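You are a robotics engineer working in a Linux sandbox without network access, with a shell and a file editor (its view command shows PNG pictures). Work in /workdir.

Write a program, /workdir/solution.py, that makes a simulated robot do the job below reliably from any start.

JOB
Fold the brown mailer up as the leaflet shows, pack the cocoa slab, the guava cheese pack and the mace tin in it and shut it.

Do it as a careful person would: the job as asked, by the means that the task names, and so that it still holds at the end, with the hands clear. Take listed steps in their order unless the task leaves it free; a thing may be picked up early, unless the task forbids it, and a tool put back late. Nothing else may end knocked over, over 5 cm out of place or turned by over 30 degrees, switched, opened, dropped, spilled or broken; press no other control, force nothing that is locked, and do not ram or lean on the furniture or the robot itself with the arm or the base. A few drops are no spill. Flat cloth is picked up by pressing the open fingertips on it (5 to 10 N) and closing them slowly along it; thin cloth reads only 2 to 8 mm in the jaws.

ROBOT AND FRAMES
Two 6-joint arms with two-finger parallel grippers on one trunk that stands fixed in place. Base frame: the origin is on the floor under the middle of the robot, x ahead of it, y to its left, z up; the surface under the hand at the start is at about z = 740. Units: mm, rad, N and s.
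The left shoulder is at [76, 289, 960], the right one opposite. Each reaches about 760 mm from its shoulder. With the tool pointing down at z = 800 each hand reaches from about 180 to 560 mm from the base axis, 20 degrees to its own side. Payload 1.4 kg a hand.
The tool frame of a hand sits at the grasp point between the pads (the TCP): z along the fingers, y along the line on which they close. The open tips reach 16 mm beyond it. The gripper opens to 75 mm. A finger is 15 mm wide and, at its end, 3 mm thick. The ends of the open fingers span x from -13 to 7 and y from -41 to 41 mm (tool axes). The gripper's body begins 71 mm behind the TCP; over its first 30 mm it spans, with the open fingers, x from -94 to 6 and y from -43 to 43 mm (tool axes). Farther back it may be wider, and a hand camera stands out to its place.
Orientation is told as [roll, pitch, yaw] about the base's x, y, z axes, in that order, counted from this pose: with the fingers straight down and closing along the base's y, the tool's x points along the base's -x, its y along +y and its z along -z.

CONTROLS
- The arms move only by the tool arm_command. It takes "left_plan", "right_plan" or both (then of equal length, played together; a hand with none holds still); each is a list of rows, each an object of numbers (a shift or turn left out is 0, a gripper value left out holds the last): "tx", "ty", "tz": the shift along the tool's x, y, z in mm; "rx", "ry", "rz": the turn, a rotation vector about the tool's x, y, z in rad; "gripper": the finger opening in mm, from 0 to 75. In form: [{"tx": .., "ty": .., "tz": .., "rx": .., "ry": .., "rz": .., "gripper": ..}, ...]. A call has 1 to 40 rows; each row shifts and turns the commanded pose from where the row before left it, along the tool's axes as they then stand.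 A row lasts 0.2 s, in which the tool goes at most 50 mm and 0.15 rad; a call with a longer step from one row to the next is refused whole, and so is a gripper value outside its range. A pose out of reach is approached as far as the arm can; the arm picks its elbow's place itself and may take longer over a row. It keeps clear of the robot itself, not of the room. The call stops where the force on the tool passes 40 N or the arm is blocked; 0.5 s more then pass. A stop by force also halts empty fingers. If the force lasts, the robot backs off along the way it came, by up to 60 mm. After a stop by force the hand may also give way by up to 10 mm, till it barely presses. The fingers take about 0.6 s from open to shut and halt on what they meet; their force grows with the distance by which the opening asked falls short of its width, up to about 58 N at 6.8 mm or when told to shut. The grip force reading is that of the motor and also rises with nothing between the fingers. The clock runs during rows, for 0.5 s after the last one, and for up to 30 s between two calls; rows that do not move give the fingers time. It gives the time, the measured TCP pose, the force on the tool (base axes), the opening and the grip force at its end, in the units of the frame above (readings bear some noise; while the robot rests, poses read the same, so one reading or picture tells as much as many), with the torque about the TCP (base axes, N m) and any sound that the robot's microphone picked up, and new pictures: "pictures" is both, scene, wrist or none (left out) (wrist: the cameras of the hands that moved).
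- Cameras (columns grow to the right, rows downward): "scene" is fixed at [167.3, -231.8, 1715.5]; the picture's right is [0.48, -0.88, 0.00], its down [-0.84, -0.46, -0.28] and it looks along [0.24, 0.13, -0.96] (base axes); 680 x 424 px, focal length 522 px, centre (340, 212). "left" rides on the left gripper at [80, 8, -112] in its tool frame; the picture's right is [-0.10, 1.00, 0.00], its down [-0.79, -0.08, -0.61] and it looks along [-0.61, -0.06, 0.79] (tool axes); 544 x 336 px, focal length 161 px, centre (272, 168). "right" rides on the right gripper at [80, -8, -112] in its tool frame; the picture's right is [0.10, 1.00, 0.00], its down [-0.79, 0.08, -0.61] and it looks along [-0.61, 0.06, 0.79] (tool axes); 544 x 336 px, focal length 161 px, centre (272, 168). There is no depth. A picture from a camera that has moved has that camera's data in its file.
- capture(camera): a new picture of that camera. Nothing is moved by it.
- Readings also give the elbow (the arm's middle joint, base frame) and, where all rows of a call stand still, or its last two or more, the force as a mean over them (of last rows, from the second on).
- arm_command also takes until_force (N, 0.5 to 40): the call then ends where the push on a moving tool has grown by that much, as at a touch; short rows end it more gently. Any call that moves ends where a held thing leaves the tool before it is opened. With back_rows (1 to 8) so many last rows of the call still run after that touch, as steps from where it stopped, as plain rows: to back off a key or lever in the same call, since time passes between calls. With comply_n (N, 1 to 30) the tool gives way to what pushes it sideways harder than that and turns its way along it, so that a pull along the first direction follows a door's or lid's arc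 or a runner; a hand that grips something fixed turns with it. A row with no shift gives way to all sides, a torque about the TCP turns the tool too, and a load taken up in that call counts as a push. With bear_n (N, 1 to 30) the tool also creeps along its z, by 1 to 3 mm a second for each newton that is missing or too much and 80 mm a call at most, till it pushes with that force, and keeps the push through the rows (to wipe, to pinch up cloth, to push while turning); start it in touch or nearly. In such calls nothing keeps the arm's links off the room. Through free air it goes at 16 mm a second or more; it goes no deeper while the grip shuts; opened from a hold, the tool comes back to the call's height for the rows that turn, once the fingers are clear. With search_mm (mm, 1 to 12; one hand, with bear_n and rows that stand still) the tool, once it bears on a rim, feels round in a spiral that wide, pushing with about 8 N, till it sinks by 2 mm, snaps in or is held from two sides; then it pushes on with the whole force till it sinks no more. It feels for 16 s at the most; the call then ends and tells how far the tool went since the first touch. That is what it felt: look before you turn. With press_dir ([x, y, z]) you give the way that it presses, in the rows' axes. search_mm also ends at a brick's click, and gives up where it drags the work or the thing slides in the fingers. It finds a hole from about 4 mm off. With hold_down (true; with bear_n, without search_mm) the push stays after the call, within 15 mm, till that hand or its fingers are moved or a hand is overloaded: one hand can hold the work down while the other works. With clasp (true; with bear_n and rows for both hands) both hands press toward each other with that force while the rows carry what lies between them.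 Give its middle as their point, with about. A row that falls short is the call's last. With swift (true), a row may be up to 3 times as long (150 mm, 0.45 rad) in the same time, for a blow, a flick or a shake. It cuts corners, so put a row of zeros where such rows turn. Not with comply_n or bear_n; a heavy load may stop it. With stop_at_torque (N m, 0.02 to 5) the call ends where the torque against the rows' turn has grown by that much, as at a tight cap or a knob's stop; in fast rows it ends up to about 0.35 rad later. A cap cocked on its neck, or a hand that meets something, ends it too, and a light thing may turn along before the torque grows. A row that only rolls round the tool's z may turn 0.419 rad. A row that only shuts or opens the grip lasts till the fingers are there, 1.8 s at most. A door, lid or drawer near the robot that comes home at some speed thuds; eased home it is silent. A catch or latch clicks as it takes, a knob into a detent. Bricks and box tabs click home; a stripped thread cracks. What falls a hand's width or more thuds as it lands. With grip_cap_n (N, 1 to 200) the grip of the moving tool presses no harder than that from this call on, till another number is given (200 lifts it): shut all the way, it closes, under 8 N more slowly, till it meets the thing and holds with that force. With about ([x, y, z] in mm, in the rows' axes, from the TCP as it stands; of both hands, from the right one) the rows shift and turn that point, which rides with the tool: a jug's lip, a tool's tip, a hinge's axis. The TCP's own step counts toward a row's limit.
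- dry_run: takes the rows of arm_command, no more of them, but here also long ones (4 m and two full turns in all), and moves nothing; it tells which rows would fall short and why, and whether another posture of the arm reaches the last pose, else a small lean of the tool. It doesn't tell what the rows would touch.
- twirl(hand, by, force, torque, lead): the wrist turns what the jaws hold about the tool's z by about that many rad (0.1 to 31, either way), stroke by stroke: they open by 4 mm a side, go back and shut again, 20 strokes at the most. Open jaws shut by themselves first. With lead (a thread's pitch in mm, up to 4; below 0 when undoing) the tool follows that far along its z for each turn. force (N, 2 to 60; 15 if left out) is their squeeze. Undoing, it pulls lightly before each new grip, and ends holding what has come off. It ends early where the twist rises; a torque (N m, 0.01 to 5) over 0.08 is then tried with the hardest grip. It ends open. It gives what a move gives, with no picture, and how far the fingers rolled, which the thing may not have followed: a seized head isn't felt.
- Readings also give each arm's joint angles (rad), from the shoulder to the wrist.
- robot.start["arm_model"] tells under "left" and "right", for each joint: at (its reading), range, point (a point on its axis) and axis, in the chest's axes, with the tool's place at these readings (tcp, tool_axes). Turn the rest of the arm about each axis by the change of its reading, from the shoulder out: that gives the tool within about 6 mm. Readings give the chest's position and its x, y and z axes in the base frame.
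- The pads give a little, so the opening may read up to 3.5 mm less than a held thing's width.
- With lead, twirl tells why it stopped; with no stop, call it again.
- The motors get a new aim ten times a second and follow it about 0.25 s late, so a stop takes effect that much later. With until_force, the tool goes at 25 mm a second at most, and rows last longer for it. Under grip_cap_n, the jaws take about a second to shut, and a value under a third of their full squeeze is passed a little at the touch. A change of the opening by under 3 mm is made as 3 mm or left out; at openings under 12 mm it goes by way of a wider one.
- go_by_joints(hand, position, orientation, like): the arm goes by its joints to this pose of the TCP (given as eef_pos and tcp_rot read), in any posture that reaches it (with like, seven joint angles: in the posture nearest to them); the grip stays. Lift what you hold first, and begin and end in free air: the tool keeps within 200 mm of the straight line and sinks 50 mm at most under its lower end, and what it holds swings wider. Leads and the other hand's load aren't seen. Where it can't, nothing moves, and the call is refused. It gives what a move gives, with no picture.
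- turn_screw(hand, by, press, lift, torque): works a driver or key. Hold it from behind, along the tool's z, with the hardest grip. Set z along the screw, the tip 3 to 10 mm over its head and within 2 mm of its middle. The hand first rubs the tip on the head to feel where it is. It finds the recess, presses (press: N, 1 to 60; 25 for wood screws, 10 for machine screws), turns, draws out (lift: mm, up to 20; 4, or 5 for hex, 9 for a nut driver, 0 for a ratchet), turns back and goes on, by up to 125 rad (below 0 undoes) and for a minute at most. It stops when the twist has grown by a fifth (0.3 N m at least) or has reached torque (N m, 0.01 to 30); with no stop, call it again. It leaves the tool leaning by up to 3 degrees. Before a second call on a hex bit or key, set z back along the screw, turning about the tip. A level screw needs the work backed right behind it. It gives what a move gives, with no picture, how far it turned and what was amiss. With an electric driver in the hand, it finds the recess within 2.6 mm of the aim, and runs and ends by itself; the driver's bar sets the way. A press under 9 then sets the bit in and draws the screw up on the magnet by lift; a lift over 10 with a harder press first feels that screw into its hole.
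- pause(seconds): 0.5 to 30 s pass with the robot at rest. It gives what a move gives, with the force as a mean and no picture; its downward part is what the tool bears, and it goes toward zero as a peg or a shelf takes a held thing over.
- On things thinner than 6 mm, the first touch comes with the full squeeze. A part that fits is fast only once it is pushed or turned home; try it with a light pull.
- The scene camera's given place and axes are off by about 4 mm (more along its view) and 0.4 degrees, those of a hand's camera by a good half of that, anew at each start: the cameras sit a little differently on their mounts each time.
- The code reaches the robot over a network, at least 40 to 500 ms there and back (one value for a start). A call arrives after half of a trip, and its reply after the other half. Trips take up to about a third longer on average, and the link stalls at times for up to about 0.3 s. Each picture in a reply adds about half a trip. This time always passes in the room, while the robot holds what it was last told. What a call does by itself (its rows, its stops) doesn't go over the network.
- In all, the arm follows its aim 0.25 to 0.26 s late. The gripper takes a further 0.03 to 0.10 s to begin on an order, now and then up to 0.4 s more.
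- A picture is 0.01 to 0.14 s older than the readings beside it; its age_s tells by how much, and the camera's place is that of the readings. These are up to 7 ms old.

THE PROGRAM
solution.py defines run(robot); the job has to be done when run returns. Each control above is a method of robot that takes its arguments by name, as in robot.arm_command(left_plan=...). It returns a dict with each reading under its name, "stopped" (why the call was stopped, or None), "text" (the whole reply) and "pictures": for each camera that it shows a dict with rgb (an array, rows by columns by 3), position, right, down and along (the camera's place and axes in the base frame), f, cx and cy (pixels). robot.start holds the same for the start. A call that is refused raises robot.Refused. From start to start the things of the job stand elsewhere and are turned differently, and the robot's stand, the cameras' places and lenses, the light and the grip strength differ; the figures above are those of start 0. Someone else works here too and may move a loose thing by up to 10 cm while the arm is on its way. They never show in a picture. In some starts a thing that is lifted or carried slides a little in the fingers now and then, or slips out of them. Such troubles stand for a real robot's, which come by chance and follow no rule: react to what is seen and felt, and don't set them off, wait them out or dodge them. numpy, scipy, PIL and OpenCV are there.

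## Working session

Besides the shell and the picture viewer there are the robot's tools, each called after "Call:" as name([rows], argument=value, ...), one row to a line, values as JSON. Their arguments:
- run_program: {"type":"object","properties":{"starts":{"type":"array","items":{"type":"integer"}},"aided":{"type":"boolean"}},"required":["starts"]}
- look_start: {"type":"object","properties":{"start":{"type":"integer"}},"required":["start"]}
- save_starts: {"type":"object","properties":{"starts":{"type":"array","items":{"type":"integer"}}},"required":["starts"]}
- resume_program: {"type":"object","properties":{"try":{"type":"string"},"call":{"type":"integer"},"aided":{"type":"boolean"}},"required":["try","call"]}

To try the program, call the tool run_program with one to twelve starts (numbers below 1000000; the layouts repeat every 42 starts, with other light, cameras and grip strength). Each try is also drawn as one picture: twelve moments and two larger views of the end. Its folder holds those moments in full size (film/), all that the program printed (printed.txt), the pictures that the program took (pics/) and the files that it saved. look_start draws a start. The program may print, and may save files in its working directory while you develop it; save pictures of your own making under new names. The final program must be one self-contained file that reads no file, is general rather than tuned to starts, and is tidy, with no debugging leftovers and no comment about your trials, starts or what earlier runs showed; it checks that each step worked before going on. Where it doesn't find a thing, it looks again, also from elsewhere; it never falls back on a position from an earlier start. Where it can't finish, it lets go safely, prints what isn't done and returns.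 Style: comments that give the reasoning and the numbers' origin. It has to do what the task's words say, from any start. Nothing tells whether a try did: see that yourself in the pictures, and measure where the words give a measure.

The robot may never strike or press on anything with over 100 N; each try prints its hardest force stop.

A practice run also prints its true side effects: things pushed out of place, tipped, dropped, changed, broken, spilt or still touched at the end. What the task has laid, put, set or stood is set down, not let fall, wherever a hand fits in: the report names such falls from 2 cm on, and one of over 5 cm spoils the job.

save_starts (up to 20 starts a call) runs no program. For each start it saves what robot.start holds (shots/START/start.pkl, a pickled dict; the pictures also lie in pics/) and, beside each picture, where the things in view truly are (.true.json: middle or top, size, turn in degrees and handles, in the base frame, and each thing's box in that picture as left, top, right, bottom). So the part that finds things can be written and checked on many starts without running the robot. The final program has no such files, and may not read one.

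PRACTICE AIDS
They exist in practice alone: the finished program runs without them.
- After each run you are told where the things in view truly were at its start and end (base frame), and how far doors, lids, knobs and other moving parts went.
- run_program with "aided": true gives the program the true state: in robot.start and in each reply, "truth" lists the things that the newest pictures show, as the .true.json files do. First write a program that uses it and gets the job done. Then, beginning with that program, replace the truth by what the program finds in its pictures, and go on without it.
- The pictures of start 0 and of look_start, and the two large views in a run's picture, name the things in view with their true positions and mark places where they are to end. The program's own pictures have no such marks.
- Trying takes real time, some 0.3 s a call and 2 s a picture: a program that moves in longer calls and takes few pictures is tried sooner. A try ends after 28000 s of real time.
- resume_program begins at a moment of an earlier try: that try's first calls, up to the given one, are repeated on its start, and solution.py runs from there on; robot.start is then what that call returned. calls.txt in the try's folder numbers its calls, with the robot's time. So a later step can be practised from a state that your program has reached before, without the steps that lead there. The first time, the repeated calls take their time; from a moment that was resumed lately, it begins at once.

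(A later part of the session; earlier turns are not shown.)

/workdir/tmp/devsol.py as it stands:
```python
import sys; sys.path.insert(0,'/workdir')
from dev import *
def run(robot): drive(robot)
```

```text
truly, at the end (base frame, mm): brown mailer middle [390.0, 8.0, 741.0], turned -91.0 degrees; cocoa slab middle [397.0, 11.0, 751.0], turned 88.0 degrees; brown mailer inside top [394.0, 8.0, 743.0], turned -91.0 degrees; guava cheese pack middle [392.0, 13.0, 767.0], turned 88.0 degrees; mace tin middle [391.0, 6.0, 783.0], turned -92.0 degrees; brown mailer left wall top middle [392.0, 88.0, 806.0], turned to 90.9 degrees (shut 90.0, open 0.0); brown mailer right wall top middle [388.0, -72.0, 806.0], turned to 92.2 degrees (shut 90.0, open 0.0); brown mailer left outer wall middle [392.0, 92.0, 774.0], turned to 89.6 degrees (shut 90.0, open 0.0); brown mailer left inner wall middle [392.0, 85.0, 775.0], turned to 88.4 degrees (shut 90.0, open 0.0); brown mailer left lid wing middle [394.0, 78.0, 780.0], turned to 95.3 degrees (shut 90.0, open 0.0); brown mailer right outer wall middle [388.0, -75.0, 774.0], turned to 89.6 degrees (shut 90.0, open 0.0); brown mailer right inner wall middle [388.0, -68.0, 775.0], turned to 87.2 degrees (shut 90.0, open 0.0); brown mailer right lid wing middle [390.0, -62.0, 781.0], turned to 95.3 degrees (shut 90.0, open 0.0); brown mailer lid middle [391.0, 8.0, 804.0], turned to 91.5 degrees (shut 90.0, open 0.0); brown mailer front wall middle [338.0, 10.0, 774.0], turned to 89.2 degrees (shut 90.0, open 0.0); brown mailer tuck flap middle [341.0, 9.0, 773.0], turned to 88.1 degrees (shut 90.0, open 0.0)
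truly, parts that move: brown mailer right front ear turns from 90 (shut) to 0 (open) degrees: -0 at the start, -60.9 to 141.3 on the way, 89.4 at the end; brown mailer left front ear turns from 90 (shut) to 0 (open) degrees: -0 at the start, -60.9 to 140.3 on the way, 89.4 at the end; brown mailer front wall turns from 90 (shut) to 0 (open) degrees: 0 at the start, 0 to 155.7 on the way, 89.2 at the end; brown mailer right outer wall turns from 90 (shut) to 0 (open) degrees: -0 at the start, -0 to 90.4 on the way, 89.6 at the end; brown mailer right wall top turns from 90 (shut) to 0 (open) degrees: -0 at the start, -0 to 99.1 on the way, 92.2 at the end; brown mailer right inner wall turns from 90 (shut) to 0 (open) degrees: -0 at the start, -0 to 110.8 on the way, 87.2 at the end; brown mailer left inner wall turns from 90 (shut) to 0 (open) degrees: -0 at the start, -0 to 112.1 on the way, 88.4 at the end; brown mailer left wall top turns from 90 (shut) to 0 (open) degrees: -0 at the start, -0 to 98.5 on the way, 90.9 at the end
The mailer is folded, packed and shut.

start 139: the program ran to its end; ended at 981 s after 444 calls; force stops 0; side effects: none; picture: runs/084_start139/film.png
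truly, at the start (base frame, mm): brown mailer middle [337.0, 82.0, 741.0], turned -71.0 degrees; cocoa slab middle [307.0, 332.0, 748.0], turned -24.0 degrees; brown mailer inside top [341.0, 83.0, 743.0], turned -71.0 degrees; guava cheese pack middle [550.0, 353.0, 748.0], turned -17.0 degrees; mace tin middle [541.0, -138.0, 748.0], turned 147.0 degrees; brown mailer right front ear middle [293.0, -42.0, 741.0], turned to -0.0 degrees (shut 90.0, open 0.0); brown mailer front wall middle [258.0, 54.0, 741.0], turned to 0.0 degrees (shut 90.0, open 0.0); brown mailer right outer wall middle [375.0, -28.0, 741.0], turned to -0.0 degrees (shut 90.0, open 0.0); brown mailer right wall top middle [387.0, -62.0, 741.0], turned to -0.0 degrees (shut 90.0, open 0.0); brown mailer left inner wall middle [277.0, 258.0, 741.0], turned to -0.0 degrees (shut 90.0, open 0.0); brown mailer left back ear middle [382.0, 206.0, 741.0], turned to 0.0 degrees (shut 90.0, open 0.0); brown mailer left wall top middle [288.0, 225.0, 741.0], turned to -0.0 degrees (shut 90.0, open 0.0); brown mailer right inner wall middle [398.0, -95.0, 741.0], turned to -0.0 degrees (shut 90.0, open 0.0); brown mailer left lid wing middle [463.0, 226.0, 741.0], turned to 0.0 degrees (shut 90.0, open 0.0); brown mailer left outer wall middle [300.0, 191.0, 741.0], turned to -0.0 degrees (shut 90.0, open 0.0); brown mailer left front ear middle [226.0, 152.0, 741.0], turned to -0.0 degrees (shut 90.0, open 0.0)
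truly, at the end (base frame, mm): brown mailer middle [393.0, 2.0, 741.0], turned -92.0 degrees; cocoa slab middle [401.0, 0.0, 751.0], turned -93.0 degrees; brown mailer inside top [397.0, 2.0, 743.0], turned -92.0 degrees; guava cheese pack middle [392.0, 0.0, 767.0], turned -93.0 degrees; mace tin middle [395.0, 6.0, 783.0], turned -92.0 degrees; brown mailer left wall top middle [396.0, 82.0, 807.0], turned to 89.0 degrees (shut 90.0, open 0.0); brown mailer right wall top middle [389.0, -78.0, 807.0], turned to 89.7 degrees (shut 90.0, open 0.0); brown mailer left outer wall middle [397.0, 85.0, 774.0], turned to 89.6 degrees (shut 90.0, open 0.0); brown mailer left inner wall middle [396.0, 78.0, 775.0], turned to 90.4 degrees (shut 90.0, open 0.0); brown mailer left lid wing middle [398.0, 71.0, 781.0], turned to 95.4 degrees (shut 90.0, open 0.0); brown mailer right outer wall middle [389.0, -82.0, 774.0], turned to 89.6 degrees (shut 90.0, open 0.0); brown mailer right inner wall middle [390.0, -75.0, 775.0], turned to 89.7 degrees (shut 90.0, open 0.0); brown mailer right lid wing middle [392.0, -68.0, 780.0], turned to 95.3 degrees (shut 90.0, open 0.0); brown mailer lid middle [393.0, 2.0, 804.0], turned to 91.5 degrees (shut 90.0, open 0.0); brown mailer front wall middle [341.0, 4.0, 774.0], turned to 89.2 degrees (shut 90.0, open 0.0); brown mailer tuck flap middle [344.0, 4.0, 773.0], turned to 88.1 degrees (shut 90.0, open 0.0)
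truly, parts that move: brown mailer right front ear turns from 90 (shut) to 0 (open) degrees: -0 at the start, -56.6 to 142.6 on the way, 89.4 at the end; brown mailer front wall turns from 90 (shut) to 0 (open) degrees: 0 at the start, 0 to 154.4 on the way, 89.2 at the end; brown mailer right outer wall turns from 90 (shut) to 0 (open) degrees: -0 at the start, -0 to 90.4 on the way, 89.6 at the end; brown mailer right wall top turns from 90 (shut) to 0 (open) degrees: -0 at the start, -0 to 98.8 on the way, 89.7 at the end; brown mailer left inner wall turns from 90 (shut) to 0 (open) degrees: -0 at the start, -0 to 110.1 on the way, 90.4 at the end; brown mailer left back ear turns from 90 (shut) to 0 (open) degrees: 0 at the start, -29.7 to 155.7 on the way, 89.5 at the end; brown mailer left wall top turns from 90 (shut) to 0 (open) degrees: -0 at the start, -0 to 99.2 on the way, 89 at the end; brown mailer right inner wall turns from 90 (shut) to 0 (open) degrees: -0 at the start, -0 to 110 on the way, 89.7 at the end
The mailer is folded, packed and shut.

start 140: the program ran to its end; ended at 1102 s after 445 calls; force stops 0; side effects: none; picture: runs/084_start140/film.png
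truly, at the start (base frame, mm): brown mailer middle [485.0, -216.0, 741.0], turned -98.0 degrees; cocoa slab middle [456.0, 294.0, 748.0], turned -46.0 degrees; brown mailer inside top [489.0, -216.0, 743.0], turned -98.0 degrees; guava cheese pack middle [542.0, 80.0, 748.0], turned -81.0 degrees; mace tin middle [584.0, -426.0, 748.0], turned -149.0 degrees; brown mailer right front ear middle [388.0, -305.0, 741.0], turned to -0.0 degrees (shut 90.0, open 0.0); brown mailer front wall middle [402.0, -204.0, 741.0], turned to 0.0 degrees (shut 90.0, open 0.0); brown mailer right outer wall middle [468.0, -330.0, 741.0], turned to -0.0 degrees (shut 90.0, open 0.0); brown mailer right wall top middle [463.0, -366.0, 741.0], turned to -0.0 degrees (shut 90.0, open 0.0); brown mailer right inner wall middle [458.0, -400.0, 741.0], turned to -0.0 degrees (shut 90.0, open 0.0); brown mailer left front ear middle [417.0, -102.0, 741.0], turned to -0.0 degrees (shut 90.0, open 0.0); brown mailer right back ear middle [552.0, -329.0, 741.0], turned to 0.0 degrees (shut 90.0, open 0.0); brown mailer back wall middle [568.0, -227.0, 741.0], turned to -0.0 degrees (shut 90.0, open 0.0); brown mailer left outer wall middle [501.0, -101.0, 741.0], turned to -0.0 degrees (shut 90.0, open 0.0); brown mailer left wall top middle [506.0, -65.0, 741.0], turned to -0.0 degrees (shut 90.0, open 0.0); brown mailer left back ear middle [581.0, -126.0, 741.0], turned to 0.0 degrees (shut 90.0, open 0.0)
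truly, at the end (base frame, mm): brown mailer middle [377.0, 7.0, 741.0], turned -89.0 degrees; cocoa slab middle [384.0, 9.0, 751.0], turned -92.0 degrees; brown mailer inside top [381.0, 7.0, 743.0], turned -89.0 degrees; guava cheese pack middle [377.0, 8.0, 767.0], turned -91.0 degrees; mace tin middle [375.0, 4.0, 783.0], turned -89.0 degrees; brown mailer left wall top middle [377.0, 87.0, 806.0], turned to 90.5 degrees (shut 90.0, open 0.0); brown mailer right wall top middle [378.0, -74.0, 807.0], turned to 89.9 degrees (shut 90.0, open 0.0); brown mailer left outer wall middle [377.0, 90.0, 774.0], turned to 89.6 degrees (shut 90.0, open 0.0); brown mailer left inner wall middle [377.0, 83.0, 775.0], turned to 88.9 degrees (shut 90.0, open 0.0); brown mailer left lid wing middle [379.0, 76.0, 781.0], turned to 96.5 degrees (shut 90.0, open 0.0); brown mailer right outer wall middle [378.0, -77.0, 774.0], turned to 89.6 degrees (shut 90.0, open 0.0); brown mailer right inner wall middle [378.0, -70.0, 775.0], turned to 89.4 degrees (shut 90.0, open 0.0); brown mailer right lid wing middle [380.0, -63.0, 781.0], turned to 97.0 degrees (shut 90.0, open 0.0); brown mailer lid middle [378.0, 7.0, 804.0], turned to 91.5 degrees (shut 90.0, open 0.0); brown mailer front wall middle [326.0, 6.0, 774.0], turned to 89.2 degrees (shut 90.0, open 0.0); brown mailer tuck flap middle [329.0, 6.0, 773.0], turned to 88.1 degrees (shut 90.0, open 0.0)
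truly, parts that move: brown mailer right front ear turns from 90 (shut) to 0 (open) degrees: -0 at the start, -64.2 to 141.4 on the way, 89.4 at the end; brown mailer front wall turns from 90 (shut) to 0 (open) degrees: 0 at the start, 0 to 156.7 on the way, 89.2 at the end; brown mailer right outer wall turns from 90 (shut) to 0 (open) degrees: -0 at the start, -0 to 90.4 on the way, 89.6 at the end; brown mailer right wall top turns from 90 (shut) to 0 (open) degrees: -0 at the start, -0 to 99.1 on the way, 89.9 at the end; brown mailer right inner wall turns from 90 (shut) to 0 (open) degrees: -0 at the start, -0 to 111 on the way, 89.4 at the end; brown mailer left front ear turns from 90 (shut) to 0 (open) degrees: -0 at the start, -64.2 to 138.5 on the way, 89.4 at the end; brown mailer right back ear turns from 90 (shut) to 0 (open) degrees: 0 at the start, -48.6 to 166.1 on the way, 89.5 at the end; brown mailer back wall turns from 90 (shut) to 0 (open) degrees: -0 at the start, -0.1 to 153.4 on the way, 91.1 at the end
The mailer is folded, packed and shut.

start 142: the program ran to its end; ended at 1011 s after 482 calls; force stops 0; side effects: none; picture: runs/084_start142/film.png
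truly, at the start (base frame, mm): brown mailer middle [357.0, 69.0, 741.0], turned 145.0 degrees; cocoa slab middle [571.0, 196.0, 748.0], turned -14.0 degrees; brown mailer inside top [355.0, 66.0, 743.0], turned 145.0 degrees; guava cheese pack middle [337.0, 302.0, 748.0], turned 141.0 degrees; mace tin middle [286.0, -460.0, 748.0], turned -132.0 degrees; brown mailer right front ear middle [321.0, 196.0, 741.0], turned to -0.0 degrees (shut 90.0, open 0.0); brown mailer right outer wall middle [263.0, 136.0, 741.0], turned to -0.0 degrees (shut 90.0, open 0.0); brown mailer lid middle [261.0, -67.0, 741.0], turned to -0.0 degrees (shut 90.0, open 0.0); brown mailer right wall top middle [233.0, 157.0, 741.0], turned to -0.0 degrees (shut 90.0, open 0.0); brown mailer tuck flap middle [215.0, -131.0, 741.0], turned to -0.0 degrees (shut 90.0, open 0.0); brown mailer right inner wall middle [205.0, 177.0, 741.0], turned to -0.0 degrees (shut 90.0, open 0.0); brown mailer left lid wing middle [339.0, -122.0, 741.0], turned to 0.0 degrees (shut 90.0, open 0.0); brown mailer back wall middle [308.0, 0.0, 741.0], turned to -0.0 degrees (shut 90.0, open 0.0); brown mailer right lid wing middle [183.0, -11.0, 741.0], turned to 0.0 degrees (shut 90.0, open 0.0); brown mailer front wall middle [406.0, 137.0, 741.0], turned to 0.0 degrees (shut 90.0, open 0.0); brown mailer right back ear middle [226.0, 61.0, 741.0], turned to 0.0 degrees (shut 90.0, open 0.0)
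truly, at the end (base frame, mm): brown mailer middle [400.0, 2.0, 741.0], turned -93.0 degrees; cocoa slab middle [406.0, 5.0, 751.0], turned -94.0 degrees; brown mailer inside top [404.0, 2.0, 743.0], turned -93.0 degrees; guava cheese pack middle [402.0, 4.0, 767.0], turned 86.0 degrees; mace tin middle [401.0, 6.0, 783.0], turned -91.0 degrees; brown mailer left wall top middle [404.0, 82.0, 807.0], turned to 88.2 degrees (shut 90.0, open 0.0); brown mailer right wall top middle [396.0, -78.0, 807.0], turned to 88.3 degrees (shut 90.0, open 0.0); brown mailer left outer wall middle [404.0, 85.0, 774.0], turned to 89.6 degrees (shut 90.0, open 0.0); brown mailer left inner wall middle [403.0, 78.0, 775.0], turned to 91.2 degrees (shut 90.0, open 0.0); brown mailer left lid wing middle [405.0, 72.0, 781.0], turned to 95.4 degrees (shut 90.0, open 0.0); brown mailer right outer wall middle [396.0, -81.0, 774.0], turned to 89.6 degrees (shut 90.0, open 0.0); brown mailer right inner wall middle [396.0, -74.0, 775.0], turned to 91.1 degrees (shut 90.0, open 0.0); brown mailer right lid wing middle [398.0, -68.0, 780.0], turned to 95.0 degrees (shut 90.0, open 0.0); brown mailer lid middle [400.0, 2.0, 804.0], turned to 91.5 degrees (shut 90.0, open 0.0); brown mailer front wall middle [348.0, 5.0, 774.0], turned to 89.2 degrees (shut 90.0, open 0.0); brown mailer tuck flap middle [351.0, 4.0, 773.0], turned to 88.1 degrees (shut 90.0, open 0.0)
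truly, parts that move: brown mailer right front ear turns from 90 (shut) to 0 (open) degrees: -0 at the start, -53.4 to 142.1 on the way, 89.4 at the end; brown mailer right outer wall turns from 90 (shut) to 0 (open) degrees: -0 at the start, -0.1 to 90.4 on the way, 89.6 at the end; brown mailer lid turns from 90 (shut) to 0 (open) degrees: -0 at the start, -8.6 to 91.5 on the way, 91.5 at the end; brown mailer right wall top turns from 90 (shut) to 0 (open) degrees: -0 at the start, -0 to 98.1 on the way, 88.3 at the end; brown mailer tuck flap turns from 90 (shut) to 0 (open) degrees: -0 at the start, -0.6 to 125.2 on the way, 88.1 at the end; brown mailer right inner wall turns from 90 (shut) to 0 (open) degrees: -0 at the start, -0 to 109.8 on the way, 91.1 at the end; brown mailer left lid wing turns from 90 (shut) to 0 (open) degrees: 0 at the start, 0 to 172 on the way, 95.4 at the end; brown mailer back wall turns from 90 (shut) to 0 (open) degrees: -0 at the start, -0 to 148.7 on the way, 91.2 at the end
The mailer is folded, packed and shut.

start 143: the program ran to its end; ended at 1084 s after 517 calls; force stops 1, the hardest at 40 N; side effects: none; picture: runs/084_start143/film.png
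truly, at the start (base frame, mm): brown mailer middle [465.0, -12.0, 741.0], turned 110.0 degrees; cocoa slab middle [260.0, 277.0, 748.0], turned 129.0 degrees; brown mailer inside top [461.0, -14.0, 743.0], turned 110.0 degrees; guava cheese pack middle [307.0, 136.0, 748.0], turned 61.0 degrees; mace tin middle [533.0, -421.0, 748.0], turned -3.0 degrees; brown mailer lid middle [308.0, -68.0, 741.0], turned to -0.0 degrees (shut 90.0, open 0.0); brown mailer left lid wing middle [341.0, -158.0, 741.0], turned to 0.0 degrees (shut 90.0, open 0.0); brown mailer tuck flap middle [234.0, -95.0, 741.0], turned to -0.0 degrees (shut 90.0, open 0.0); brown mailer back wall middle [386.0, -41.0, 741.0], turned to -0.0 degrees (shut 90.0, open 0.0); brown mailer left back ear middle [422.0, -137.0, 741.0], turned to 0.0 degrees (shut 90.0, open 0.0); brown mailer right lid wing middle [277.0, 22.0, 741.0], turned to 0.0 degrees (shut 90.0, open 0.0); brown mailer right back ear middle [353.0, 57.0, 741.0], turned to 0.0 degrees (shut 90.0, open 0.0); brown mailer left outer wall middle [504.0, -122.0, 741.0], turned to -0.0 degrees (shut 90.0, open 0.0); brown mailer right wall top middle [414.0, 131.0, 741.0], turned to -0.0 degrees (shut 90.0, open 0.0); brown mailer right inner wall middle [403.0, 164.0, 741.0], turned to -0.0 degrees (shut 90.0, open 0.0); brown mailer right outer wall middle [426.0, 97.0, 741.0], turned to -0.0 degrees (shut 90.0, open 0.0)
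truly, at the end (base frame, mm): brown mailer middle [391.0, -12.0, 741.0], turned -89.0 degrees; cocoa slab middle [397.0, -7.0, 751.0], turned 90.0 degrees; brown mailer inside top [395.0, -12.0, 743.0], turned -89.0 degrees; guava cheese pack middle [393.0, -7.0, 767.0], turned 91.0 degrees; mace tin middle [391.0, -12.0, 783.0], turned 91.0 degrees; brown mailer right wall top middle [393.0, -92.0, 807.0], turned to 88.5 degrees (shut 90.0, open 0.0); brown mailer left wall top middle [390.0, 68.0, 807.0], turned to 87.5 degrees (shut 90.0, open 0.0); brown mailer right outer wall middle [393.0, -96.0, 774.0], turned to 89.6 degrees (shut 90.0, open 0.0); brown mailer right inner wall middle [393.0, -88.0, 775.0], turned to 90.8 degrees (shut 90.0, open 0.0); brown mailer right lid wing middle [395.0, -82.0, 781.0], turned to 95.3 degrees (shut 90.0, open 0.0); brown mailer left outer wall middle [390.0, 71.0, 774.0], turned to 89.6 degrees (shut 90.0, open 0.0); brown mailer left inner wall middle [390.0, 64.0, 775.0], turned to 91.9 degrees (shut 90.0, open 0.0); brown mailer left lid wing middle [392.0, 58.0, 781.0], turned to 95.3 degrees (shut 90.0, open 0.0); brown mailer lid middle [392.0, -12.0, 804.0], turned to 91.5 degrees (shut 90.0, open 0.0); brown mailer front wall middle [339.0, -13.0, 774.0], turned to 89.2 degrees (shut 90.0, open 0.0); brown mailer tuck flap middle [343.0, -13.0, 773.0], turned to 88.1 degrees (shut 90.0, open 0.0)
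truly, parts that move: brown mailer lid turns from 90 (shut) to 0 (open) degrees: -0 at the start, -9.2 to 91.5 on the way, 91.5 at the end; brown mailer left lid wing turns from 90 (shut) to 0 (open) degrees: 0 at the start, 0 to 172 on the way, 95.3 at the end; brown mailer tuck flap turns from 90 (shut) to 0 (open) degrees: -0 at the start, -0.3 to 125.7 on the way, 88.1 at the end; brown mailer back wall turns from 90 (shut) to 0 (open) degrees: -0 at the start, -0.1 to 150.9 on the way, 91.2 at the end; brown mailer left back ear turns from 90 (shut) to 0 (open) degrees: 0 at the start, -38.6 to 168.8 on the way, 89.5 at the end; brown mailer right lid wing turns from 90 (shut) to 0 (open) degrees: 0 at the start, 0 to 172 on the way, 95.3 at the end; brown mailer right back ear turns from 90 (shut) to 0 (open) degrees: 0 at the start, -38.6 to 162.5 on the way, 89.4 at the end; brown mailer left outer wall turns from 90 (shut) to 0 (open) degrees: -0 at the start, -0 to 90.4 on the way, 89.6 at the end
The mailer is folded, packed and shut.

start 163: the program ran to its end; ended at 1017 s after 447 calls; force stops 0; side effects: none; picture: runs/084_start163/film.png
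truly, at the start (base frame, mm): brown mailer middle [313.0, -20.0, 741.0], turned -78.0 degrees; cocoa slab middle [287.0, 393.0, 748.0], turned -164.0 degrees; brown mailer inside top [317.0, -19.0, 743.0], turned -78.0 degrees; guava cheese pack middle [417.0, 202.0, 748.0], turned -132.0 degrees; mace tin middle [294.0, -333.0, 748.0], turned -162.0 degrees; brown mailer left wall top middle [283.0, 129.0, 741.0], turned to -0.0 degrees (shut 90.0, open 0.0); brown mailer left inner wall middle [276.0, 163.0, 741.0], turned to -0.0 degrees (shut 90.0, open 0.0); brown mailer left outer wall middle [290.0, 94.0, 741.0], turned to -0.0 degrees (shut 90.0, open 0.0); brown mailer right outer wall middle [337.0, -133.0, 741.0], turned to -0.0 degrees (shut 90.0, open 0.0); brown mailer left back ear middle [374.0, 97.0, 741.0], turned to 0.0 degrees (shut 90.0, open 0.0); brown mailer right wall top middle [344.0, -169.0, 741.0], turned to -0.0 degrees (shut 90.0, open 0.0); brown mailer right front ear middle [253.0, -137.0, 741.0], turned to -0.0 degrees (shut 90.0, open 0.0); brown mailer left front ear middle [212.0, 64.0, 741.0], turned to -0.0 degrees (shut 90.0, open 0.0); brown mailer right inner wall middle [351.0, -203.0, 741.0], turned to -0.0 degrees (shut 90.0, open 0.0); brown mailer right back ear middle [415.0, -104.0, 741.0], turned to 0.0 degrees (shut 90.0, open 0.0); brown mailer front wall middle [232.0, -36.0, 741.0], turned to 0.0 degrees (shut 90.0, open 0.0)
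truly, at the end (base frame, mm): brown mailer middle [402.0, 7.0, 741.0], turned -91.0 degrees; cocoa slab middle [409.0, 13.0, 751.0], turned 88.0 degrees; brown mailer inside top [406.0, 7.0, 743.0], turned -91.0 degrees; guava cheese pack middle [404.0, 14.0, 767.0], turned 88.0 degrees; mace tin middle [405.0, 7.0, 783.0], turned -91.0 degrees; brown mailer left wall top middle [403.0, 88.0, 807.0], turned to 88.2 degrees (shut 90.0, open 0.0); brown mailer right wall top middle [400.0, -73.0, 807.0], turned to 88.6 degrees (shut 90.0, open 0.0); brown mailer left outer wall middle [403.0, 91.0, 774.0], turned to 89.6 degrees (shut 90.0, open 0.0); brown mailer right outer wall middle [400.0, -76.0, 774.0], turned to 89.6 degrees (shut 90.0, open 0.0); brown mailer left inner wall middle [403.0, 84.0, 775.0], turned to 91.1 degrees (shut 90.0, open 0.0); brown mailer left lid wing middle [404.0, 77.0, 781.0], turned to 95.4 degrees (shut 90.0, open 0.0); brown mailer right inner wall middle [401.0, -69.0, 775.0], turned to 90.8 degrees (shut 90.0, open 0.0); brown mailer right lid wing middle [402.0, -62.0, 781.0], turned to 95.5 degrees (shut 90.0, open 0.0); brown mailer lid middle [402.0, 7.0, 804.0], turned to 91.5 degrees (shut 90.0, open 0.0); brown mailer front wall middle [350.0, 8.0, 774.0], turned to 89.2 degrees (shut 90.0, open 0.0); brown mailer tuck flap middle [353.0, 8.0, 773.0], turned to 88.1 degrees (shut 90.0, open 0.0)
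truly, parts that move: brown mailer left wall top turns from 90 (shut) to 0 (open) degrees: -0 at the start, -0 to 98.5 on the way, 88.2 at the end; brown mailer left inner wall turns from 90 (shut) to 0 (open) degrees: -0 at the start, -0 to 110.7 on the way, 91.1 at the end; brown mailer left outer wall turns from 90 (shut) to 0 (open) degrees: -0 at the start, -0 to 90.4 on the way, 89.6 at the end; brown mailer right outer wall turns from 90 (shut) to 0 (open) degrees: -0 at the start, -0 to 90.4 on the way, 89.6 at the end; brown mailer left back ear turns from 90 (shut) to 0 (open) degrees: 0 at the start, -41.5 to 159.4 on the way, 89.5 at the end; brown mailer right wall top turns from 90 (shut) to 0 (open) degrees: -0 at the start, -0 to 98.9 on the way, 88.6 at the end; brown mailer right front ear turns from 90 (shut) to 0 (open) degrees: -0 at the start, -58.3 to 141.1 on the way, 89.4 at the end; brown mailer left front ear turns from 90 (shut) to 0 (open) degrees: -0 at the start, -58.3 to 139.5 on the way, 89.4 at the end
The mailer is folded, packed and shut.

start 132: the program ran to its end; ended at 1049 s after 514 calls; force stops 0; side effects: none; picture: runs/084_start132/film.png
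truly, at the start (base frame, mm): brown mailer middle [296.0, -125.0, 741.0], turned 134.0 degrees; cocoa slab middle [415.0, 99.0, 748.0], turned 129.0 degrees; brown mailer inside top [293.0, -128.0, 743.0], turned 134.0 degrees; guava cheese pack middle [338.0, 227.0, 748.0], turned 12.0 degrees; mace tin middle [273.0, -498.0, 748.0], turned -145.0 degrees; brown mailer right front ear middle [285.0, 6.0, 741.0], turned to -0.0 degrees (shut 90.0, open 0.0); brown mailer left back ear middle [307.0, -257.0, 741.0], turned to 0.0 degrees (shut 90.0, open 0.0); brown mailer left outer wall middle [376.0, -209.0, 741.0], turned to -0.0 degrees (shut 90.0, open 0.0); brown mailer left wall top middle [401.0, -235.0, 741.0], turned to -0.0 degrees (shut 90.0, open 0.0); brown mailer right wall top middle [191.0, -16.0, 741.0], turned to -0.0 degrees (shut 90.0, open 0.0); brown mailer right outer wall middle [216.0, -41.0, 741.0], turned to -0.0 degrees (shut 90.0, open 0.0); brown mailer back wall middle [235.0, -184.0, 741.0], turned to -0.0 degrees (shut 90.0, open 0.0); brown mailer right inner wall middle [167.0, 10.0, 741.0], turned to -0.0 degrees (shut 90.0, open 0.0); brown mailer left inner wall middle [425.0, -260.0, 741.0], turned to -0.0 degrees (shut 90.0, open 0.0); brown mailer left lid wing middle [242.0, -309.0, 741.0], turned to 0.0 degrees (shut 90.0, open 0.0); brown mailer left front ear middle [426.0, -143.0, 741.0], turned to -0.0 degrees (shut 90.0, open 0.0)
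truly, at the end (base frame, mm): brown mailer middle [393.0, -1.0, 741.0], turned -90.0 degrees; cocoa slab middle [400.0, 11.0, 751.0], turned 88.0 degrees; guava cheese pack middle [394.0, 12.0, 767.0], turned -91.0 degrees; mace tin middle [394.0, 0.0, 783.0], turned 90.0 degrees; brown mailer left wall top middle [394.0, 79.0, 807.0], turned to 89.3 degrees (shut 90.0, open 0.0); brown mailer right wall top middle [393.0, -81.0, 807.0], turned to 88.9 degrees (shut 90.0, open 0.0); brown mailer left outer wall middle [394.0, 83.0, 774.0], turned to 89.6 degrees (shut 90.0, open 0.0); brown mailer right outer wall middle [393.0, -84.0, 774.0], turned to 89.6 degrees (shut 90.0, open 0.0); brown mailer left inner wall middle [394.0, 76.0, 775.0], turned to 90.1 degrees (shut 90.0, open 0.0); brown mailer right inner wall middle [393.0, -77.0, 775.0], turned to 90.4 degrees (shut 90.0, open 0.0); brown mailer left lid wing middle [395.0, 69.0, 780.0], turned to 95.0 degrees (shut 90.0, open 0.0); brown mailer right lid wing middle [394.0, -70.0, 781.0], turned to 95.4 degrees (shut 90.0, open 0.0); brown mailer lid middle [394.0, -1.0, 804.0], turned to 91.5 degrees (shut 90.0, open 0.0); brown mailer front wall middle [341.0, 0.0, 774.0], turned to 89.2 degrees (shut 90.0, open 0.0); brown mailer tuck flap middle [344.0, 0.0, 773.0], turned to 88.1 degrees (shut 90.0, open 0.0); brown mailer back wall middle [444.0, -1.0, 774.0], turned to 91.2 degrees (shut 90.0, open 0.0)
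truly, parts that move: brown mailer right front ear turns from 90 (shut) to 0 (open) degrees: -0 at the start, -58.1 to 141.2 on the way, 89.4 at the end; brown mailer left back ear turns from 90 (shut) to 0 (open) degrees: 0 at the start, -32.2 to 149.4 on the way, 89.5 at the end; brown mailer left outer wall turns from 90 (shut) to 0 (open) degrees: -0 at the start, -0 to 90.4 on the way, 89.6 at the end; brown mailer left wall top turns from 90 (shut) to 0 (open) degrees: -0 at the start, -0 to 99.3 on the way, 89.3 at the end; brown mailer right wall top turns from 90 (shut) to 0 (open) degrees: -0 at the start, -0 to 98.6 on the way, 88.9 at the end; brown mailer right outer wall turns from 90 (shut) to 0 (open) degrees: -0 at the start, -0 to 90.4 on the way, 89.6 at the end; brown mailer back wall turns from 90 (shut) to 0 (open) degrees: -0 at the start, -0 to 149.3 on the way, 91.2 at the end; brown mailer right inner wall turns from 90 (shut) to 0 (open) degrees: -0 at the start, -0 to 110.6 on the way, 90.4 at the end
The mailer is folded, packed and shut.
```

View /workdir/runs/084_start131/film.png

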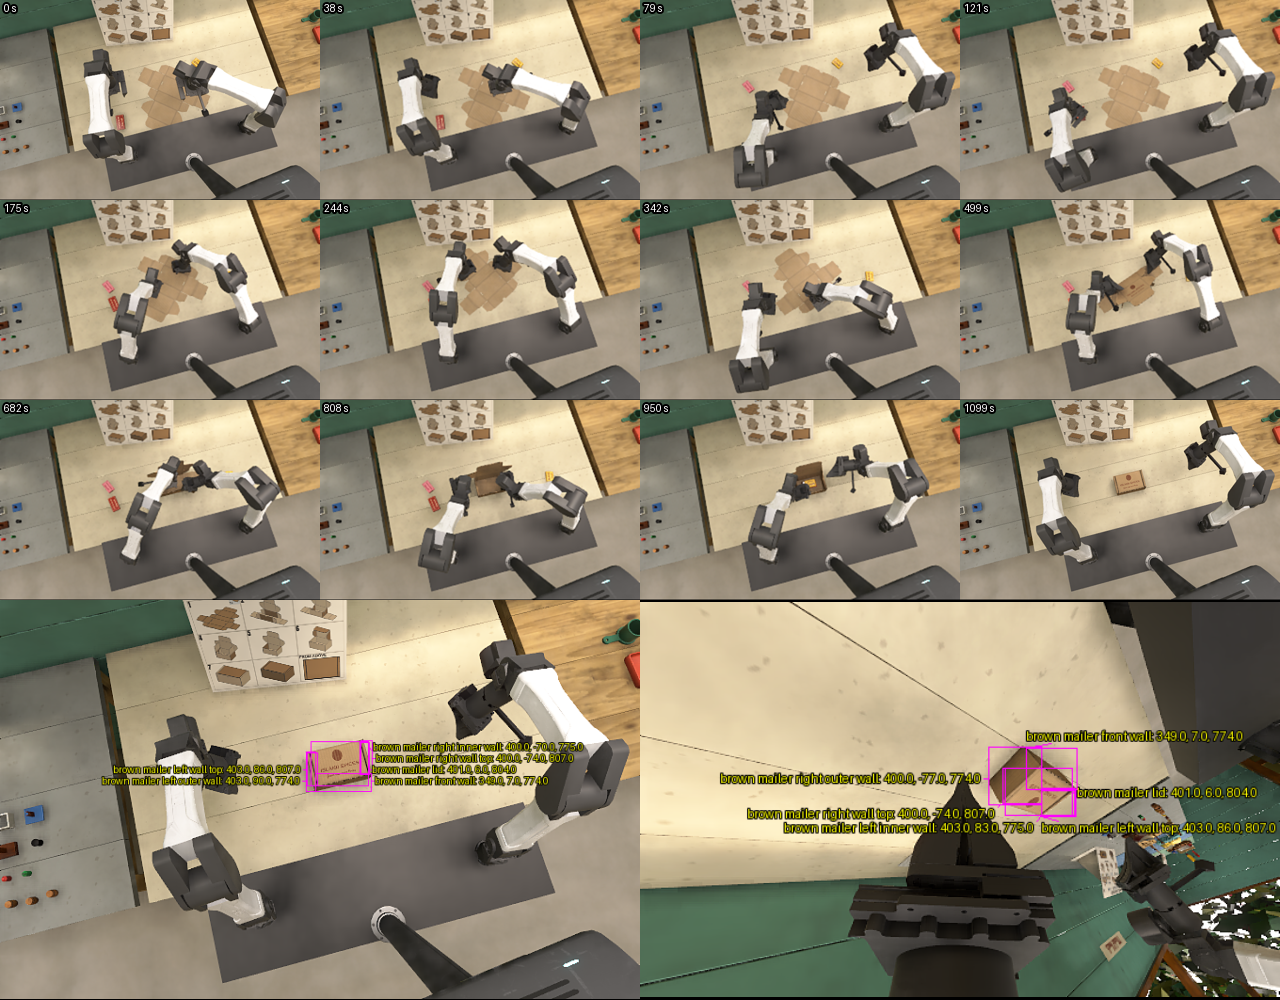

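```bash
cd /workdir && cp solution.py tmp/sol_084.py; ls runs/084_start131 | head; head -5 runs/084_start131/calls.txt | cut -c1-250; for s in 131 143; do grep -n -i "stop\|force" runs/084_start$s/calls.txt | cut -c1-260 | head -8; done
```

```text
calls.txt
film
film.png
pics
printed.txt
solution.py
1 1.6 s arm_command
2 3.1 s arm_command
3 3.3 s capture
4 3.6 s capture
5 7.5 s arm_command
```

```bash
cd /workdir && cp tmp/devsol.py solution.py && cat dev.py | head -120
```

```text
import sys,pickle,time,os,glob,traceback,inspect; sys.path.insert(0,'/workdir')
import numpy as np, main as M
np.set_printoptions(precision=1,suppress=True,linewidth=200)
TN={'front':'front wall','back':'back wall','lid':'lid','flap':'tuck flap'}
for m,w in('+','right '),('-','left '): TN.update({k+m:w+v for k,v in{'front ear':'front ear','back ear':'back ear','outer':'outer wall','top':'wall top','inner':'inner wall','wing':'lid wing'}.items()})
def sh(k): return k.replace('front ear','fe').replace('back ear','be').replace('outer','o').replace('inner','i').replace('top','t').replace('wing','w').replace('front','F').replace('back','B')
def note(*a):
    with open('dev.txt','a') as f: print(*a,file=f)
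def who(): return '/'.join([f.name for f in traceback.extract_stack() if f.filename.endswith('main.py') and f.name not in('move','play','persist','<lambda>','<listcomp>','take','snap','go')][1:][-3:])
class Rec:
    def __init__(s,robot,n=0,ever=None):
        s.rb=robot; s.start=robot.start; s.Refused=robot.Refused; s.ever=ever or {}; s.n=n; s.t=0; s.last={}; s.p=None; s.force=False; s.keep('start',{},robot.start)
    def angles(s): return {k:s.ever[v]['now'] for k,v in TN.items() if v in s.ever}
    def state(s):
        m=s.ever.get('brown mailer'); d={sh(k):round(v) for k,v in s.angles().items()}
        if m: d['at']=(*map(int,m['centre']),int(m['yaw']),m['tilt'])
        for g in M.GOODS:
            if g in s.ever: t=s.ever[g]; d[g[:5]]=(*map(int,t['centre']),int(t['yaw']),t['tilt'])
        return d
    def keep(s,name,kw,r):
        s.r=r; s.ever.update({t['name'].replace('brown mailer ',''):t for t in r.get('truth',[])}); s.t=r.get('time_s',s.t)
        with open('log.pkl','ab') as f: pickle.dump(dict(r,call=name,n=s.n,pictures={k:v for k,v in r.get('pictures',{}).items() if name!='arm_command'}),f)
        d=s.state(); ch={k:v for k,v in d.items() if np.abs(np.array(v)-np.array(s.last.get(k,0))).max()>=2}; s.last.update(ch)
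        x=[f'CLIP {k[:5]} {r[k].split('(')[1][:80].replace('the arm ','')}' for k in r if ' hand' in k and not k.startswith('stop')]+([f"STOP {r['stopped'][11:82].replace('the force on the tool passed its limit','')}"] if r.get('stopped') else [])+([f"HEARD {r['heard']}"] if r.get('heard') else [])
        if name=='arm_command' and s.p:
            for sd,h in M.HAND.items():
                if h+'_plan' in kw and (ch or x):
                    a=s.p.arms[sd]; a.read(r); x.append(f"{h[0]}{s.p.where(sd,a.goal.tool*(1,sd,1)).point.round().astype(int)}g{a.gap:.1f}")
        if ch or x: note(f'  {s.n} {s.t:.0f}s',who(),' '.join(f'{k}={v}' for k,v in ch.items()).replace(', ',','),*x)
        if any(k.startswith(('CLIP','STOP')) for k in x) and s.__dict__.setdefault('said',[]).count(who())<1: s.said.append(who()); print('  ',s.n,who(),x[0][:100])
    def __getattr__(s,name):
        def f(**kw):
            if name=='arm_command' and s.force: kw['pictures']='wrist'
            r=getattr(s.rb,name)(**kw); s.n+=1; s.keep(name,kw,r); return r
        return f
class Dev(M.Packer):
    step=0
    def mark(s,tag):
        rb=s.robot; d={k:v for k,v in s.__dict__.items() if k!='robot'}
        pickle.dump(dict(d=d,t=rb.t,n=rb.n,ever=rb.ever,tcp=s.arms[1].tcp),open(f'ck{rb.n}.pkl','wb')); note(f'@{rb.n} {rb.t:.0f}s',tag)
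    def persist(s,what,attempt,done,*a):
        k=[0]
        def go():
            if s.robot.n>760: raise M.Failed('dev: too long')
            k[0]+=1; s.mark(f'try {k[0]}: {what}')
            try: attempt()
            except M.Mishap as e: note(f'  {s.robot.n} MISHAP',str(e)[:60]); 'stopped' in str(e) or print('  ',s.robot.n,'MISHAP',str(e)[:40]); raise
        try: super().persist(what,go,done,*a)
        finally: s.counts.append(k[0])
    def see(s,side,*ranges):
        names=[k for q in ranges for k in q[0]]
        view=s.view(side,s.snap(side)); before=s.mailer; s._v=view
        pickle.dump((view.rgb,view.camera,np.median(s.tints[side],0),before,s.loose,ranges,s.robot.angles(),s.robot.ever.get('brown mailer'),who()),open(f'see{s.robot.n}.pkl','wb'))
        s.view=lambda *a:view; s.snap=lambda *a:None; tr=M.track; fits=[]
        M.track=lambda *a,**k:(fits.append(tr(*a,**k)),fits[-1])[1]
        try: ok=super().see(side,*ranges)
        finally: del s.view,s.snap,s._v; M.track=tr
        f=fits[-1]; T=s.robot.angles(); m=s.robot.ever['brown mailer']
        bad=' '.join(f'{sh(k)}:{v:.0f}/{T[k]:.0f}' for k,v in f.mailer.angles.items() if k in T and (k in names or abs(v-T[k])>6.5))
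        note(f'  {s.robot.n} see {M.HAND[side][0]}',who(),'ok' if ok else 'BAD',len(fits),f'{f.share:.2f}/{f.matched:.0f}',np.r_[f.mailer.origin[:2]-m['centre'][:2],M.wrap(f.mailer.yaw-m['yaw'])].round().astype(int),bad)
        return ok
def drive(robot,stop=99,force=(),hook=None):
    t=robot.start.get('time_s',0); p=Dev.__new__(Dev)
    if t>0:
        for f in sorted(glob.glob('/workdir/runs/*/ck*.pkl'),key=os.path.getmtime)[::-1]:
            if f.split('/')[-2].split('start')[1]!=os.getcwd().split('start')[-1]: continue
            c=pickle.load(open(f,'rb'))
            if abs(c['t']-t)<.5 and np.abs(c['tcp']-robot.start['right_eef_pos']).max()<1.5: break
        else: raise SystemExit('no checkpoint')
        rb=Rec(robot,c['n'],c['ever']); Dev.__init__(p,type('R',(),{'start':pickle.load(open('/workdir/shots/34/start.pkl','rb'))})); p.__dict__.update(c['d']); p.robot=rb
    else: rb=Rec(robot); Dev.__init__(p,rb)
    rb.p=p; t0=time.time(); out=[]
    if hook: hook(p)
    try:
        for k,(name,st) in enumerate(p.steps()):
            if k<p.step: continue
            if k>=stop: p.step=k; p.mark('END'); break
            p.step=k; p.counts=[]; rb.force=k in force; p.mark('STEP '+name); n=rb.n; st(); out.append(f'{k}@{n}{p.counts}'.replace(' ',''))
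        else: p.hands_clear(); out.append('DONE')
    except Exception as e:
        out.append(f'{k}@{n}{p.counts} FAIL {type(e).__name__} {e}'); note(traceback.format_exc()[-700:])
    for c in('left','right','scene'): rb.capture(camera=c)
    print(*out,f'n={rb.n} {rb.t:.0f}s real {time.time()-t0:.0f}s'); note('FINAL',rb.state())
def load(d):
    L=[]
    with open(d+'/log.pkl','rb') as f:
        while True:
            try: L.append(pickle.load(f))
            except EOFError: return L
```

Call:
run_program(starts=[131,143,18,19,20,21,24,25,26,27,31,32], aided=true)

```text
start 131: the program ran to its end; ended at 1126 s after 513 calls; force stops 0; side effects: none; picture: runs/085_start131/film.png
truly, at the start (base frame, mm): brown mailer middle [371.0, -16.0, 741.0], turned 51.0 degrees; cocoa slab middle [250.0, 339.0, 748.0], turned -5.0 degrees; brown mailer inside top [368.0, -13.0, 743.0], turned 51.0 degrees; guava cheese pack middle [475.0, 362.0, 748.0], turned -154.0 degrees; mace tin middle [483.0, -195.0, 748.0], turned 32.0 degrees; brown mailer left back ear middle [242.0, -43.0, 741.0], turned to 0.0 degrees (shut 90.0, open 0.0); brown mailer left outer wall middle [298.0, -106.0, 741.0], turned to -0.0 degrees (shut 90.0, open 0.0); brown mailer left wall top middle [275.0, -134.0, 741.0], turned to -0.0 degrees (shut 90.0, open 0.0); brown mailer back wall middle [305.0, 37.0, 741.0], turned to -0.0 degrees (shut 90.0, open 0.0); brown mailer left inner wall middle [253.0, -161.0, 741.0], turned to -0.0 degrees (shut 90.0, open 0.0); brown mailer left lid wing middle [181.0, 15.0, 741.0], turned to 0.0 degrees (shut 90.0, open 0.0); brown mailer left front ear middle [370.0, -147.0, 741.0], turned to -0.0 degrees (shut 90.0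, open 0.0); brown mailer lid middle [241.0, 89.0, 741.0], turned to -0.0 degrees (shut 90.0, open 0.0); brown mailer right lid wing middle [302.0, 163.0, 741.0], turned to 0.0 degrees (shut 90.0, open 0.0); brown mailer front wall middle [436.0, -68.0, 741.0], turned to 0.0 degrees (shut 90.0, open 0.0); brown mailer right back ear middle [371.0, 116.0, 741.0], turned to 0.0 degrees (shut 90.0, open 0.0)
truly, at the end (base frame, mm): brown mailer middle [390.0, 1.0, 741.0], turned -90.0 degrees; brown mailer left wall top middle [389.0, 81.0, 807.0], turned to 88.8 degrees (shut 90.0, open 0.0); brown mailer right wall top middle [390.0, -79.0, 807.0], turned to 88.4 degrees (shut 90.0, open 0.0); brown mailer left outer wall middle [389.0, 84.0, 774.0], turned to 89.6 degrees (shut 90.0, open 0.0); brown mailer left inner wall middle [390.0, 77.0, 775.0], turned to 90.6 degrees (shut 90.0, open 0.0); brown mailer right outer wall middle [390.0, -83.0, 774.0], turned to 89.6 degrees (shut 90.0, open 0.0); brown mailer right inner wall middle [390.0, -76.0, 775.0], turned to 91.0 degrees (shut 90.0, open 0.0); brown mailer lid middle [390.0, 1.0, 804.0], turned to 91.5 degrees (shut 90.0, open 0.0); brown mailer front wall middle [338.0, 1.0, 774.0], turned to 89.2 degrees (shut 90.0, open 0.0)
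truly, parts that move: brown mailer left back ear turns from 90 (shut) to 0 (open) degrees: 0 at the start, -32.4 to 155.6 on the way, 89.5 at the end; brown mailer left outer wall turns from 90 (shut) to 0 (open) degrees: -0 at the start, -0 to 90.4 on the way, 89.6 at the end; brown mailer left wall top turns from 90 (shut) to 0 (open) degrees: -0 at the start, -0 to 99.3 on the way, 88.8 at the end; brown mailer back wall turns from 90 (shut) to 0 (open) degrees: -0 at the start, -0.1 to 149.3 on the way, 91.2 at the end; brown mailer left inner wall turns from 90 (shut) to 0 (open) degrees: -0 at the start, -0 to 111.3 on the way, 90.6 at the end; brown mailer left lid wing turns from 90 (shut) to 0 (open) degrees: 0 at the start, 0 to 172 on the way, 95.5 at the end; brown mailer left front ear turns from 90 (shut) to 0 (open) degrees: -0 at the start, -70.3 to 139.6 on the way, 89.4 at the end; brown mailer lid turns from 90 (shut) to 0 (open) degrees: -0 at the start, -9.6 to 91.5 on the way, 91.5 at the end
   58 set_aside STOP row 1 (left hand): the held thing left the tool; the commanded pose is 
   372 lock_side/squeeze_side/stroke_side STOP row 3 (right hand): the held thing left the tool; the commanded pose is
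0@0[] 1@50[0,2,1] 2@80[7] 3@173[4] 4@224[2] 5@259[1] 6@268[1,1,1] 7@326[1,1,1] 8@387[1] 9@401[1] 10@415[1] 11@429[1] 12@446[1] 13@463[1,1] DONE n=513 1125s real 1626s

start 143: the program ran to its end; ended at 164 s after 113 calls; force stops 0; side effects: none; picture: runs/085_start143/film.png
truly, at the start (base frame, mm): brown mailer middle [465.0, -12.0, 741.0], turned 110.0 degrees; cocoa slab middle [260.0, 277.0, 748.0], turned 129.0 degrees; brown mailer inside top [461.0, -14.0, 743.0], turned 110.0 degrees; guava cheese pack middle [307.0, 136.0, 748.0], turned 61.0 degrees; mace tin middle [533.0, -421.0, 748.0], turned -3.0 degrees; brown mailer lid middle [308.0, -68.0, 741.0], turned to -0.0 degrees (shut 90.0, open 0.0); brown mailer left lid wing middle [341.0, -158.0, 741.0], turned to 0.0 degrees (shut 90.0, open 0.0); brown mailer tuck flap middle [234.0, -95.0, 741.0], turned to -0.0 degrees (shut 90.0, open 0.0); brown mailer back wall middle [386.0, -41.0, 741.0], turned to -0.0 degrees (shut 90.0, open 0.0); brown mailer left back ear middle [422.0, -137.0, 741.0], turned to 0.0 degrees (shut 90.0, open 0.0); brown mailer right lid wing middle [277.0, 22.0, 741.0], turned to 0.0 degrees (shut 90.0, open 0.0); brown mailer right back ear middle [353.0, 57.0, 741.0], turned to 0.0 degrees (shut 90.0, open 0.0); brown mailer left outer wall middle [504.0, -122.0, 741.0], turned to -0.0 degrees (shut 90.0, open 0.0); brown mailer right wall top middle [414.0, 131.0, 741.0], turned to -0.0 degrees (shut 90.0, open 0.0); brown mailer right inner wall middle [403.0, 164.0, 741.0], turned to -0.0 degrees (shut 90.0, open 0.0); brown mailer right outer wall middle [426.0, 97.0, 741.0], turned to -0.0 degrees (shut 90.0, open 0.0)
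truly, at the end (base frame, mm): brown mailer middle [465.0, -12.0, 741.0], turned 110.0 degrees; cocoa slab middle [200.0, 208.0, 748.0], turned 129.0 degrees; brown mailer inside top [461.0, -14.0, 743.0], turned 110.0 degrees; guava cheese pack middle [307.0, 136.0, 748.0], turned 61.0 degrees; mace tin middle [533.0, -421.0, 748.0], turned -3.0 degrees; brown mailer left lid wing middle [341.0, -158.0, 741.0], turned to 0.0 degrees (shut 90.0, open 0.0); brown mailer tuck flap middle [234.0, -95.0, 741.0], turned to -0.0 degrees (shut 90.0, open 0.0); brown mailer lid middle [308.0, -68.0, 741.0], turned to -0.0 degrees (shut 90.0, open 0.0); brown mailer right lid wing middle [277.0, 22.0, 741.0], turned to 0.0 degrees (shut 90.0, open 0.0); brown mailer left back ear middle [422.0, -137.0, 741.0], turned to 0.0 degrees (shut 90.0, open 0.0); brown mailer right back ear middle [353.0, 57.0, 741.0], turned to 0.0 degrees (shut 90.0, open 0.0); brown mailer right inner wall middle [403.0, 164.0, 741.0], turned to -0.0 degrees (shut 90.0, open 0.0); brown mailer back wall middle [386.0, -41.0, 741.0], turned to -0.0 degrees (shut 90.0, open 0.0); brown mailer right wall top middle [414.0, 131.0, 741.0], turned to -0.0 degrees (shut 90.0, open 0.0); brown mailer left outer wall middle [504.0, -122.0, 741.0], turned to -0.0 degrees (shut 90.0, open 0.0); brown mailer right outer wall middle [426.0, 97.0, 741.0], turned to -0.0 degrees (shut 90.0, open 0.0)
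truly, parts that move: brown mailer lid turns from 90 (shut) to 0 (open) degrees: -0 at the start, -0 to -0 on the way, -0 at the end; brown mailer left lid wing turns from 90 (shut) to 0 (open) degrees: 0 at the start, 0 to 0 on the way, 0 at the end; brown mailer tuck flap turns from 90 (shut) to 0 (open) degrees: -0 at the start, -0 to -0 on the way, -0 at the end; brown mailer back wall turns from 90 (shut) to 0 (open) degrees: -0 at the start, -0 to -0 on the way, -0 at the end; brown mailer left back ear turns from 90 (shut) to 0 (open) degrees: 0 at the start, 0 to 0 on the way, 0 at the end; brown mailer right lid wing turns from 90 (shut) to 0 (open) degrees: 0 at the start, 0 to 0 on the way, 0 at the end; brown mailer right back ear turns from 90 (shut) to 0 (open) degrees: 0 at the start, 0 to 0 on the way, 0 at the end; brown mailer left outer wall turns from 90 (shut) to 0 (open) degrees: -0 at the start, -0 to -0 on the way, -0 at the end
   57 set_aside/sight/travel CLIP left  row 9: would meet the robot's body; short by 1.0 mm and 0.087 rad)
   58 sight/travel/settle CLIP left  row 3: would meet the robot's body; short by 2.0 mm and 0.105 rad)
   87 sight/survey/travel CLIP left  row 3: would meet the robot's body; short by 6.0 mm and 0.035 rad)
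   88 survey/travel/settle CLIP left  row 1: would meet the robot's body; short by 14.0 mm and 0.0 rad)
0@0[] 1@50[0, 2] FAIL Failed the cocoa slab is not to be seen n=113 164s real 139s

start 18: the program ran to its end; ended at 1028 s after 438 calls; force stops 0; side effects: none; picture: runs/085_start18/film.png
truly, at the start (base frame, mm): brown mailer middle [357.0, -92.0, 741.0], turned -70.0 degrees; cocoa slab middle [353.0, 177.0, 748.0], turned 168.0 degrees; brown mailer inside top [361.0, -91.0, 743.0], turned -70.0 degrees; guava cheese pack middle [473.0, 187.0, 748.0], turned -123.0 degrees; mace tin middle [331.0, -385.0, 748.0], turned -78.0 degrees; brown mailer left inner wall middle [292.0, 83.0, 741.0], turned to -0.0 degrees (shut 90.0, open 0.0); brown mailer left wall top middle [305.0, 50.0, 741.0], turned to -0.0 degrees (shut 90.0, open 0.0); brown mailer left outer wall middle [317.0, 17.0, 741.0], turned to -0.0 degrees (shut 90.0, open 0.0); brown mailer left front ear middle [244.0, -25.0, 741.0], turned to -0.0 degrees (shut 90.0, open 0.0); brown mailer left back ear middle [399.0, 33.0, 741.0], turned to 0.0 degrees (shut 90.0, open 0.0); brown mailer right front ear middle [316.0, -217.0, 741.0], turned to -0.0 degrees (shut 90.0, open 0.0); brown mailer right outer wall middle [398.0, -201.0, 741.0], turned to -0.0 degrees (shut 90.0, open 0.0); brown mailer right wall top middle [410.0, -235.0, 741.0], turned to -0.0 degrees (shut 90.0, open 0.0); brown mailer right inner wall middle [422.0, -267.0, 741.0], turned to -0.0 degrees (shut 90.0, open 0.0); brown mailer front wall middle [279.0, -121.0, 741.0], turned to 0.0 degrees (shut 90.0, open 0.0); brown mailer back wall middle [436.0, -63.0, 741.0], turned to -0.0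 degrees (shut 90.0, open 0.0)
truly, at the end (base frame, mm): brown mailer left wall top middle [404.0, 87.0, 807.0], turned to 87.9 degrees (shut 90.0, open 0.0); brown mailer left outer wall middle [404.0, 90.0, 774.0], turned to 89.6 degrees (shut 90.0, open 0.0); brown mailer right wall top middle [399.0, -73.0, 807.0], turned to 88.2 degrees (shut 90.0, open 0.0); brown mailer left inner wall middle [404.0, 83.0, 775.0], turned to 91.5 degrees (shut 90.0, open 0.0); brown mailer right outer wall middle [399.0, -77.0, 774.0], turned to 89.6 degrees (shut 90.0, open 0.0); brown mailer right inner wall middle [400.0, -69.0, 775.0], turned to 91.2 degrees (shut 90.0, open 0.0); brown mailer right lid wing middle [401.0, -63.0, 781.0], turned to 95.4 degrees (shut 90.0, open 0.0); brown mailer lid middle [402.0, 7.0, 804.0], turned to 91.5 degrees (shut 90.0, open 0.0); brown mailer front wall middle [350.0, 9.0, 774.0], turned to 89.2 degrees (shut 90.0, open 0.0); brown mailer back wall middle [453.0, 5.0, 774.0], turned to 91.2 degrees (shut 90.0, open 0.0); leaflet middle [780.0, -169.0, 873.0], turned -92.0 degrees
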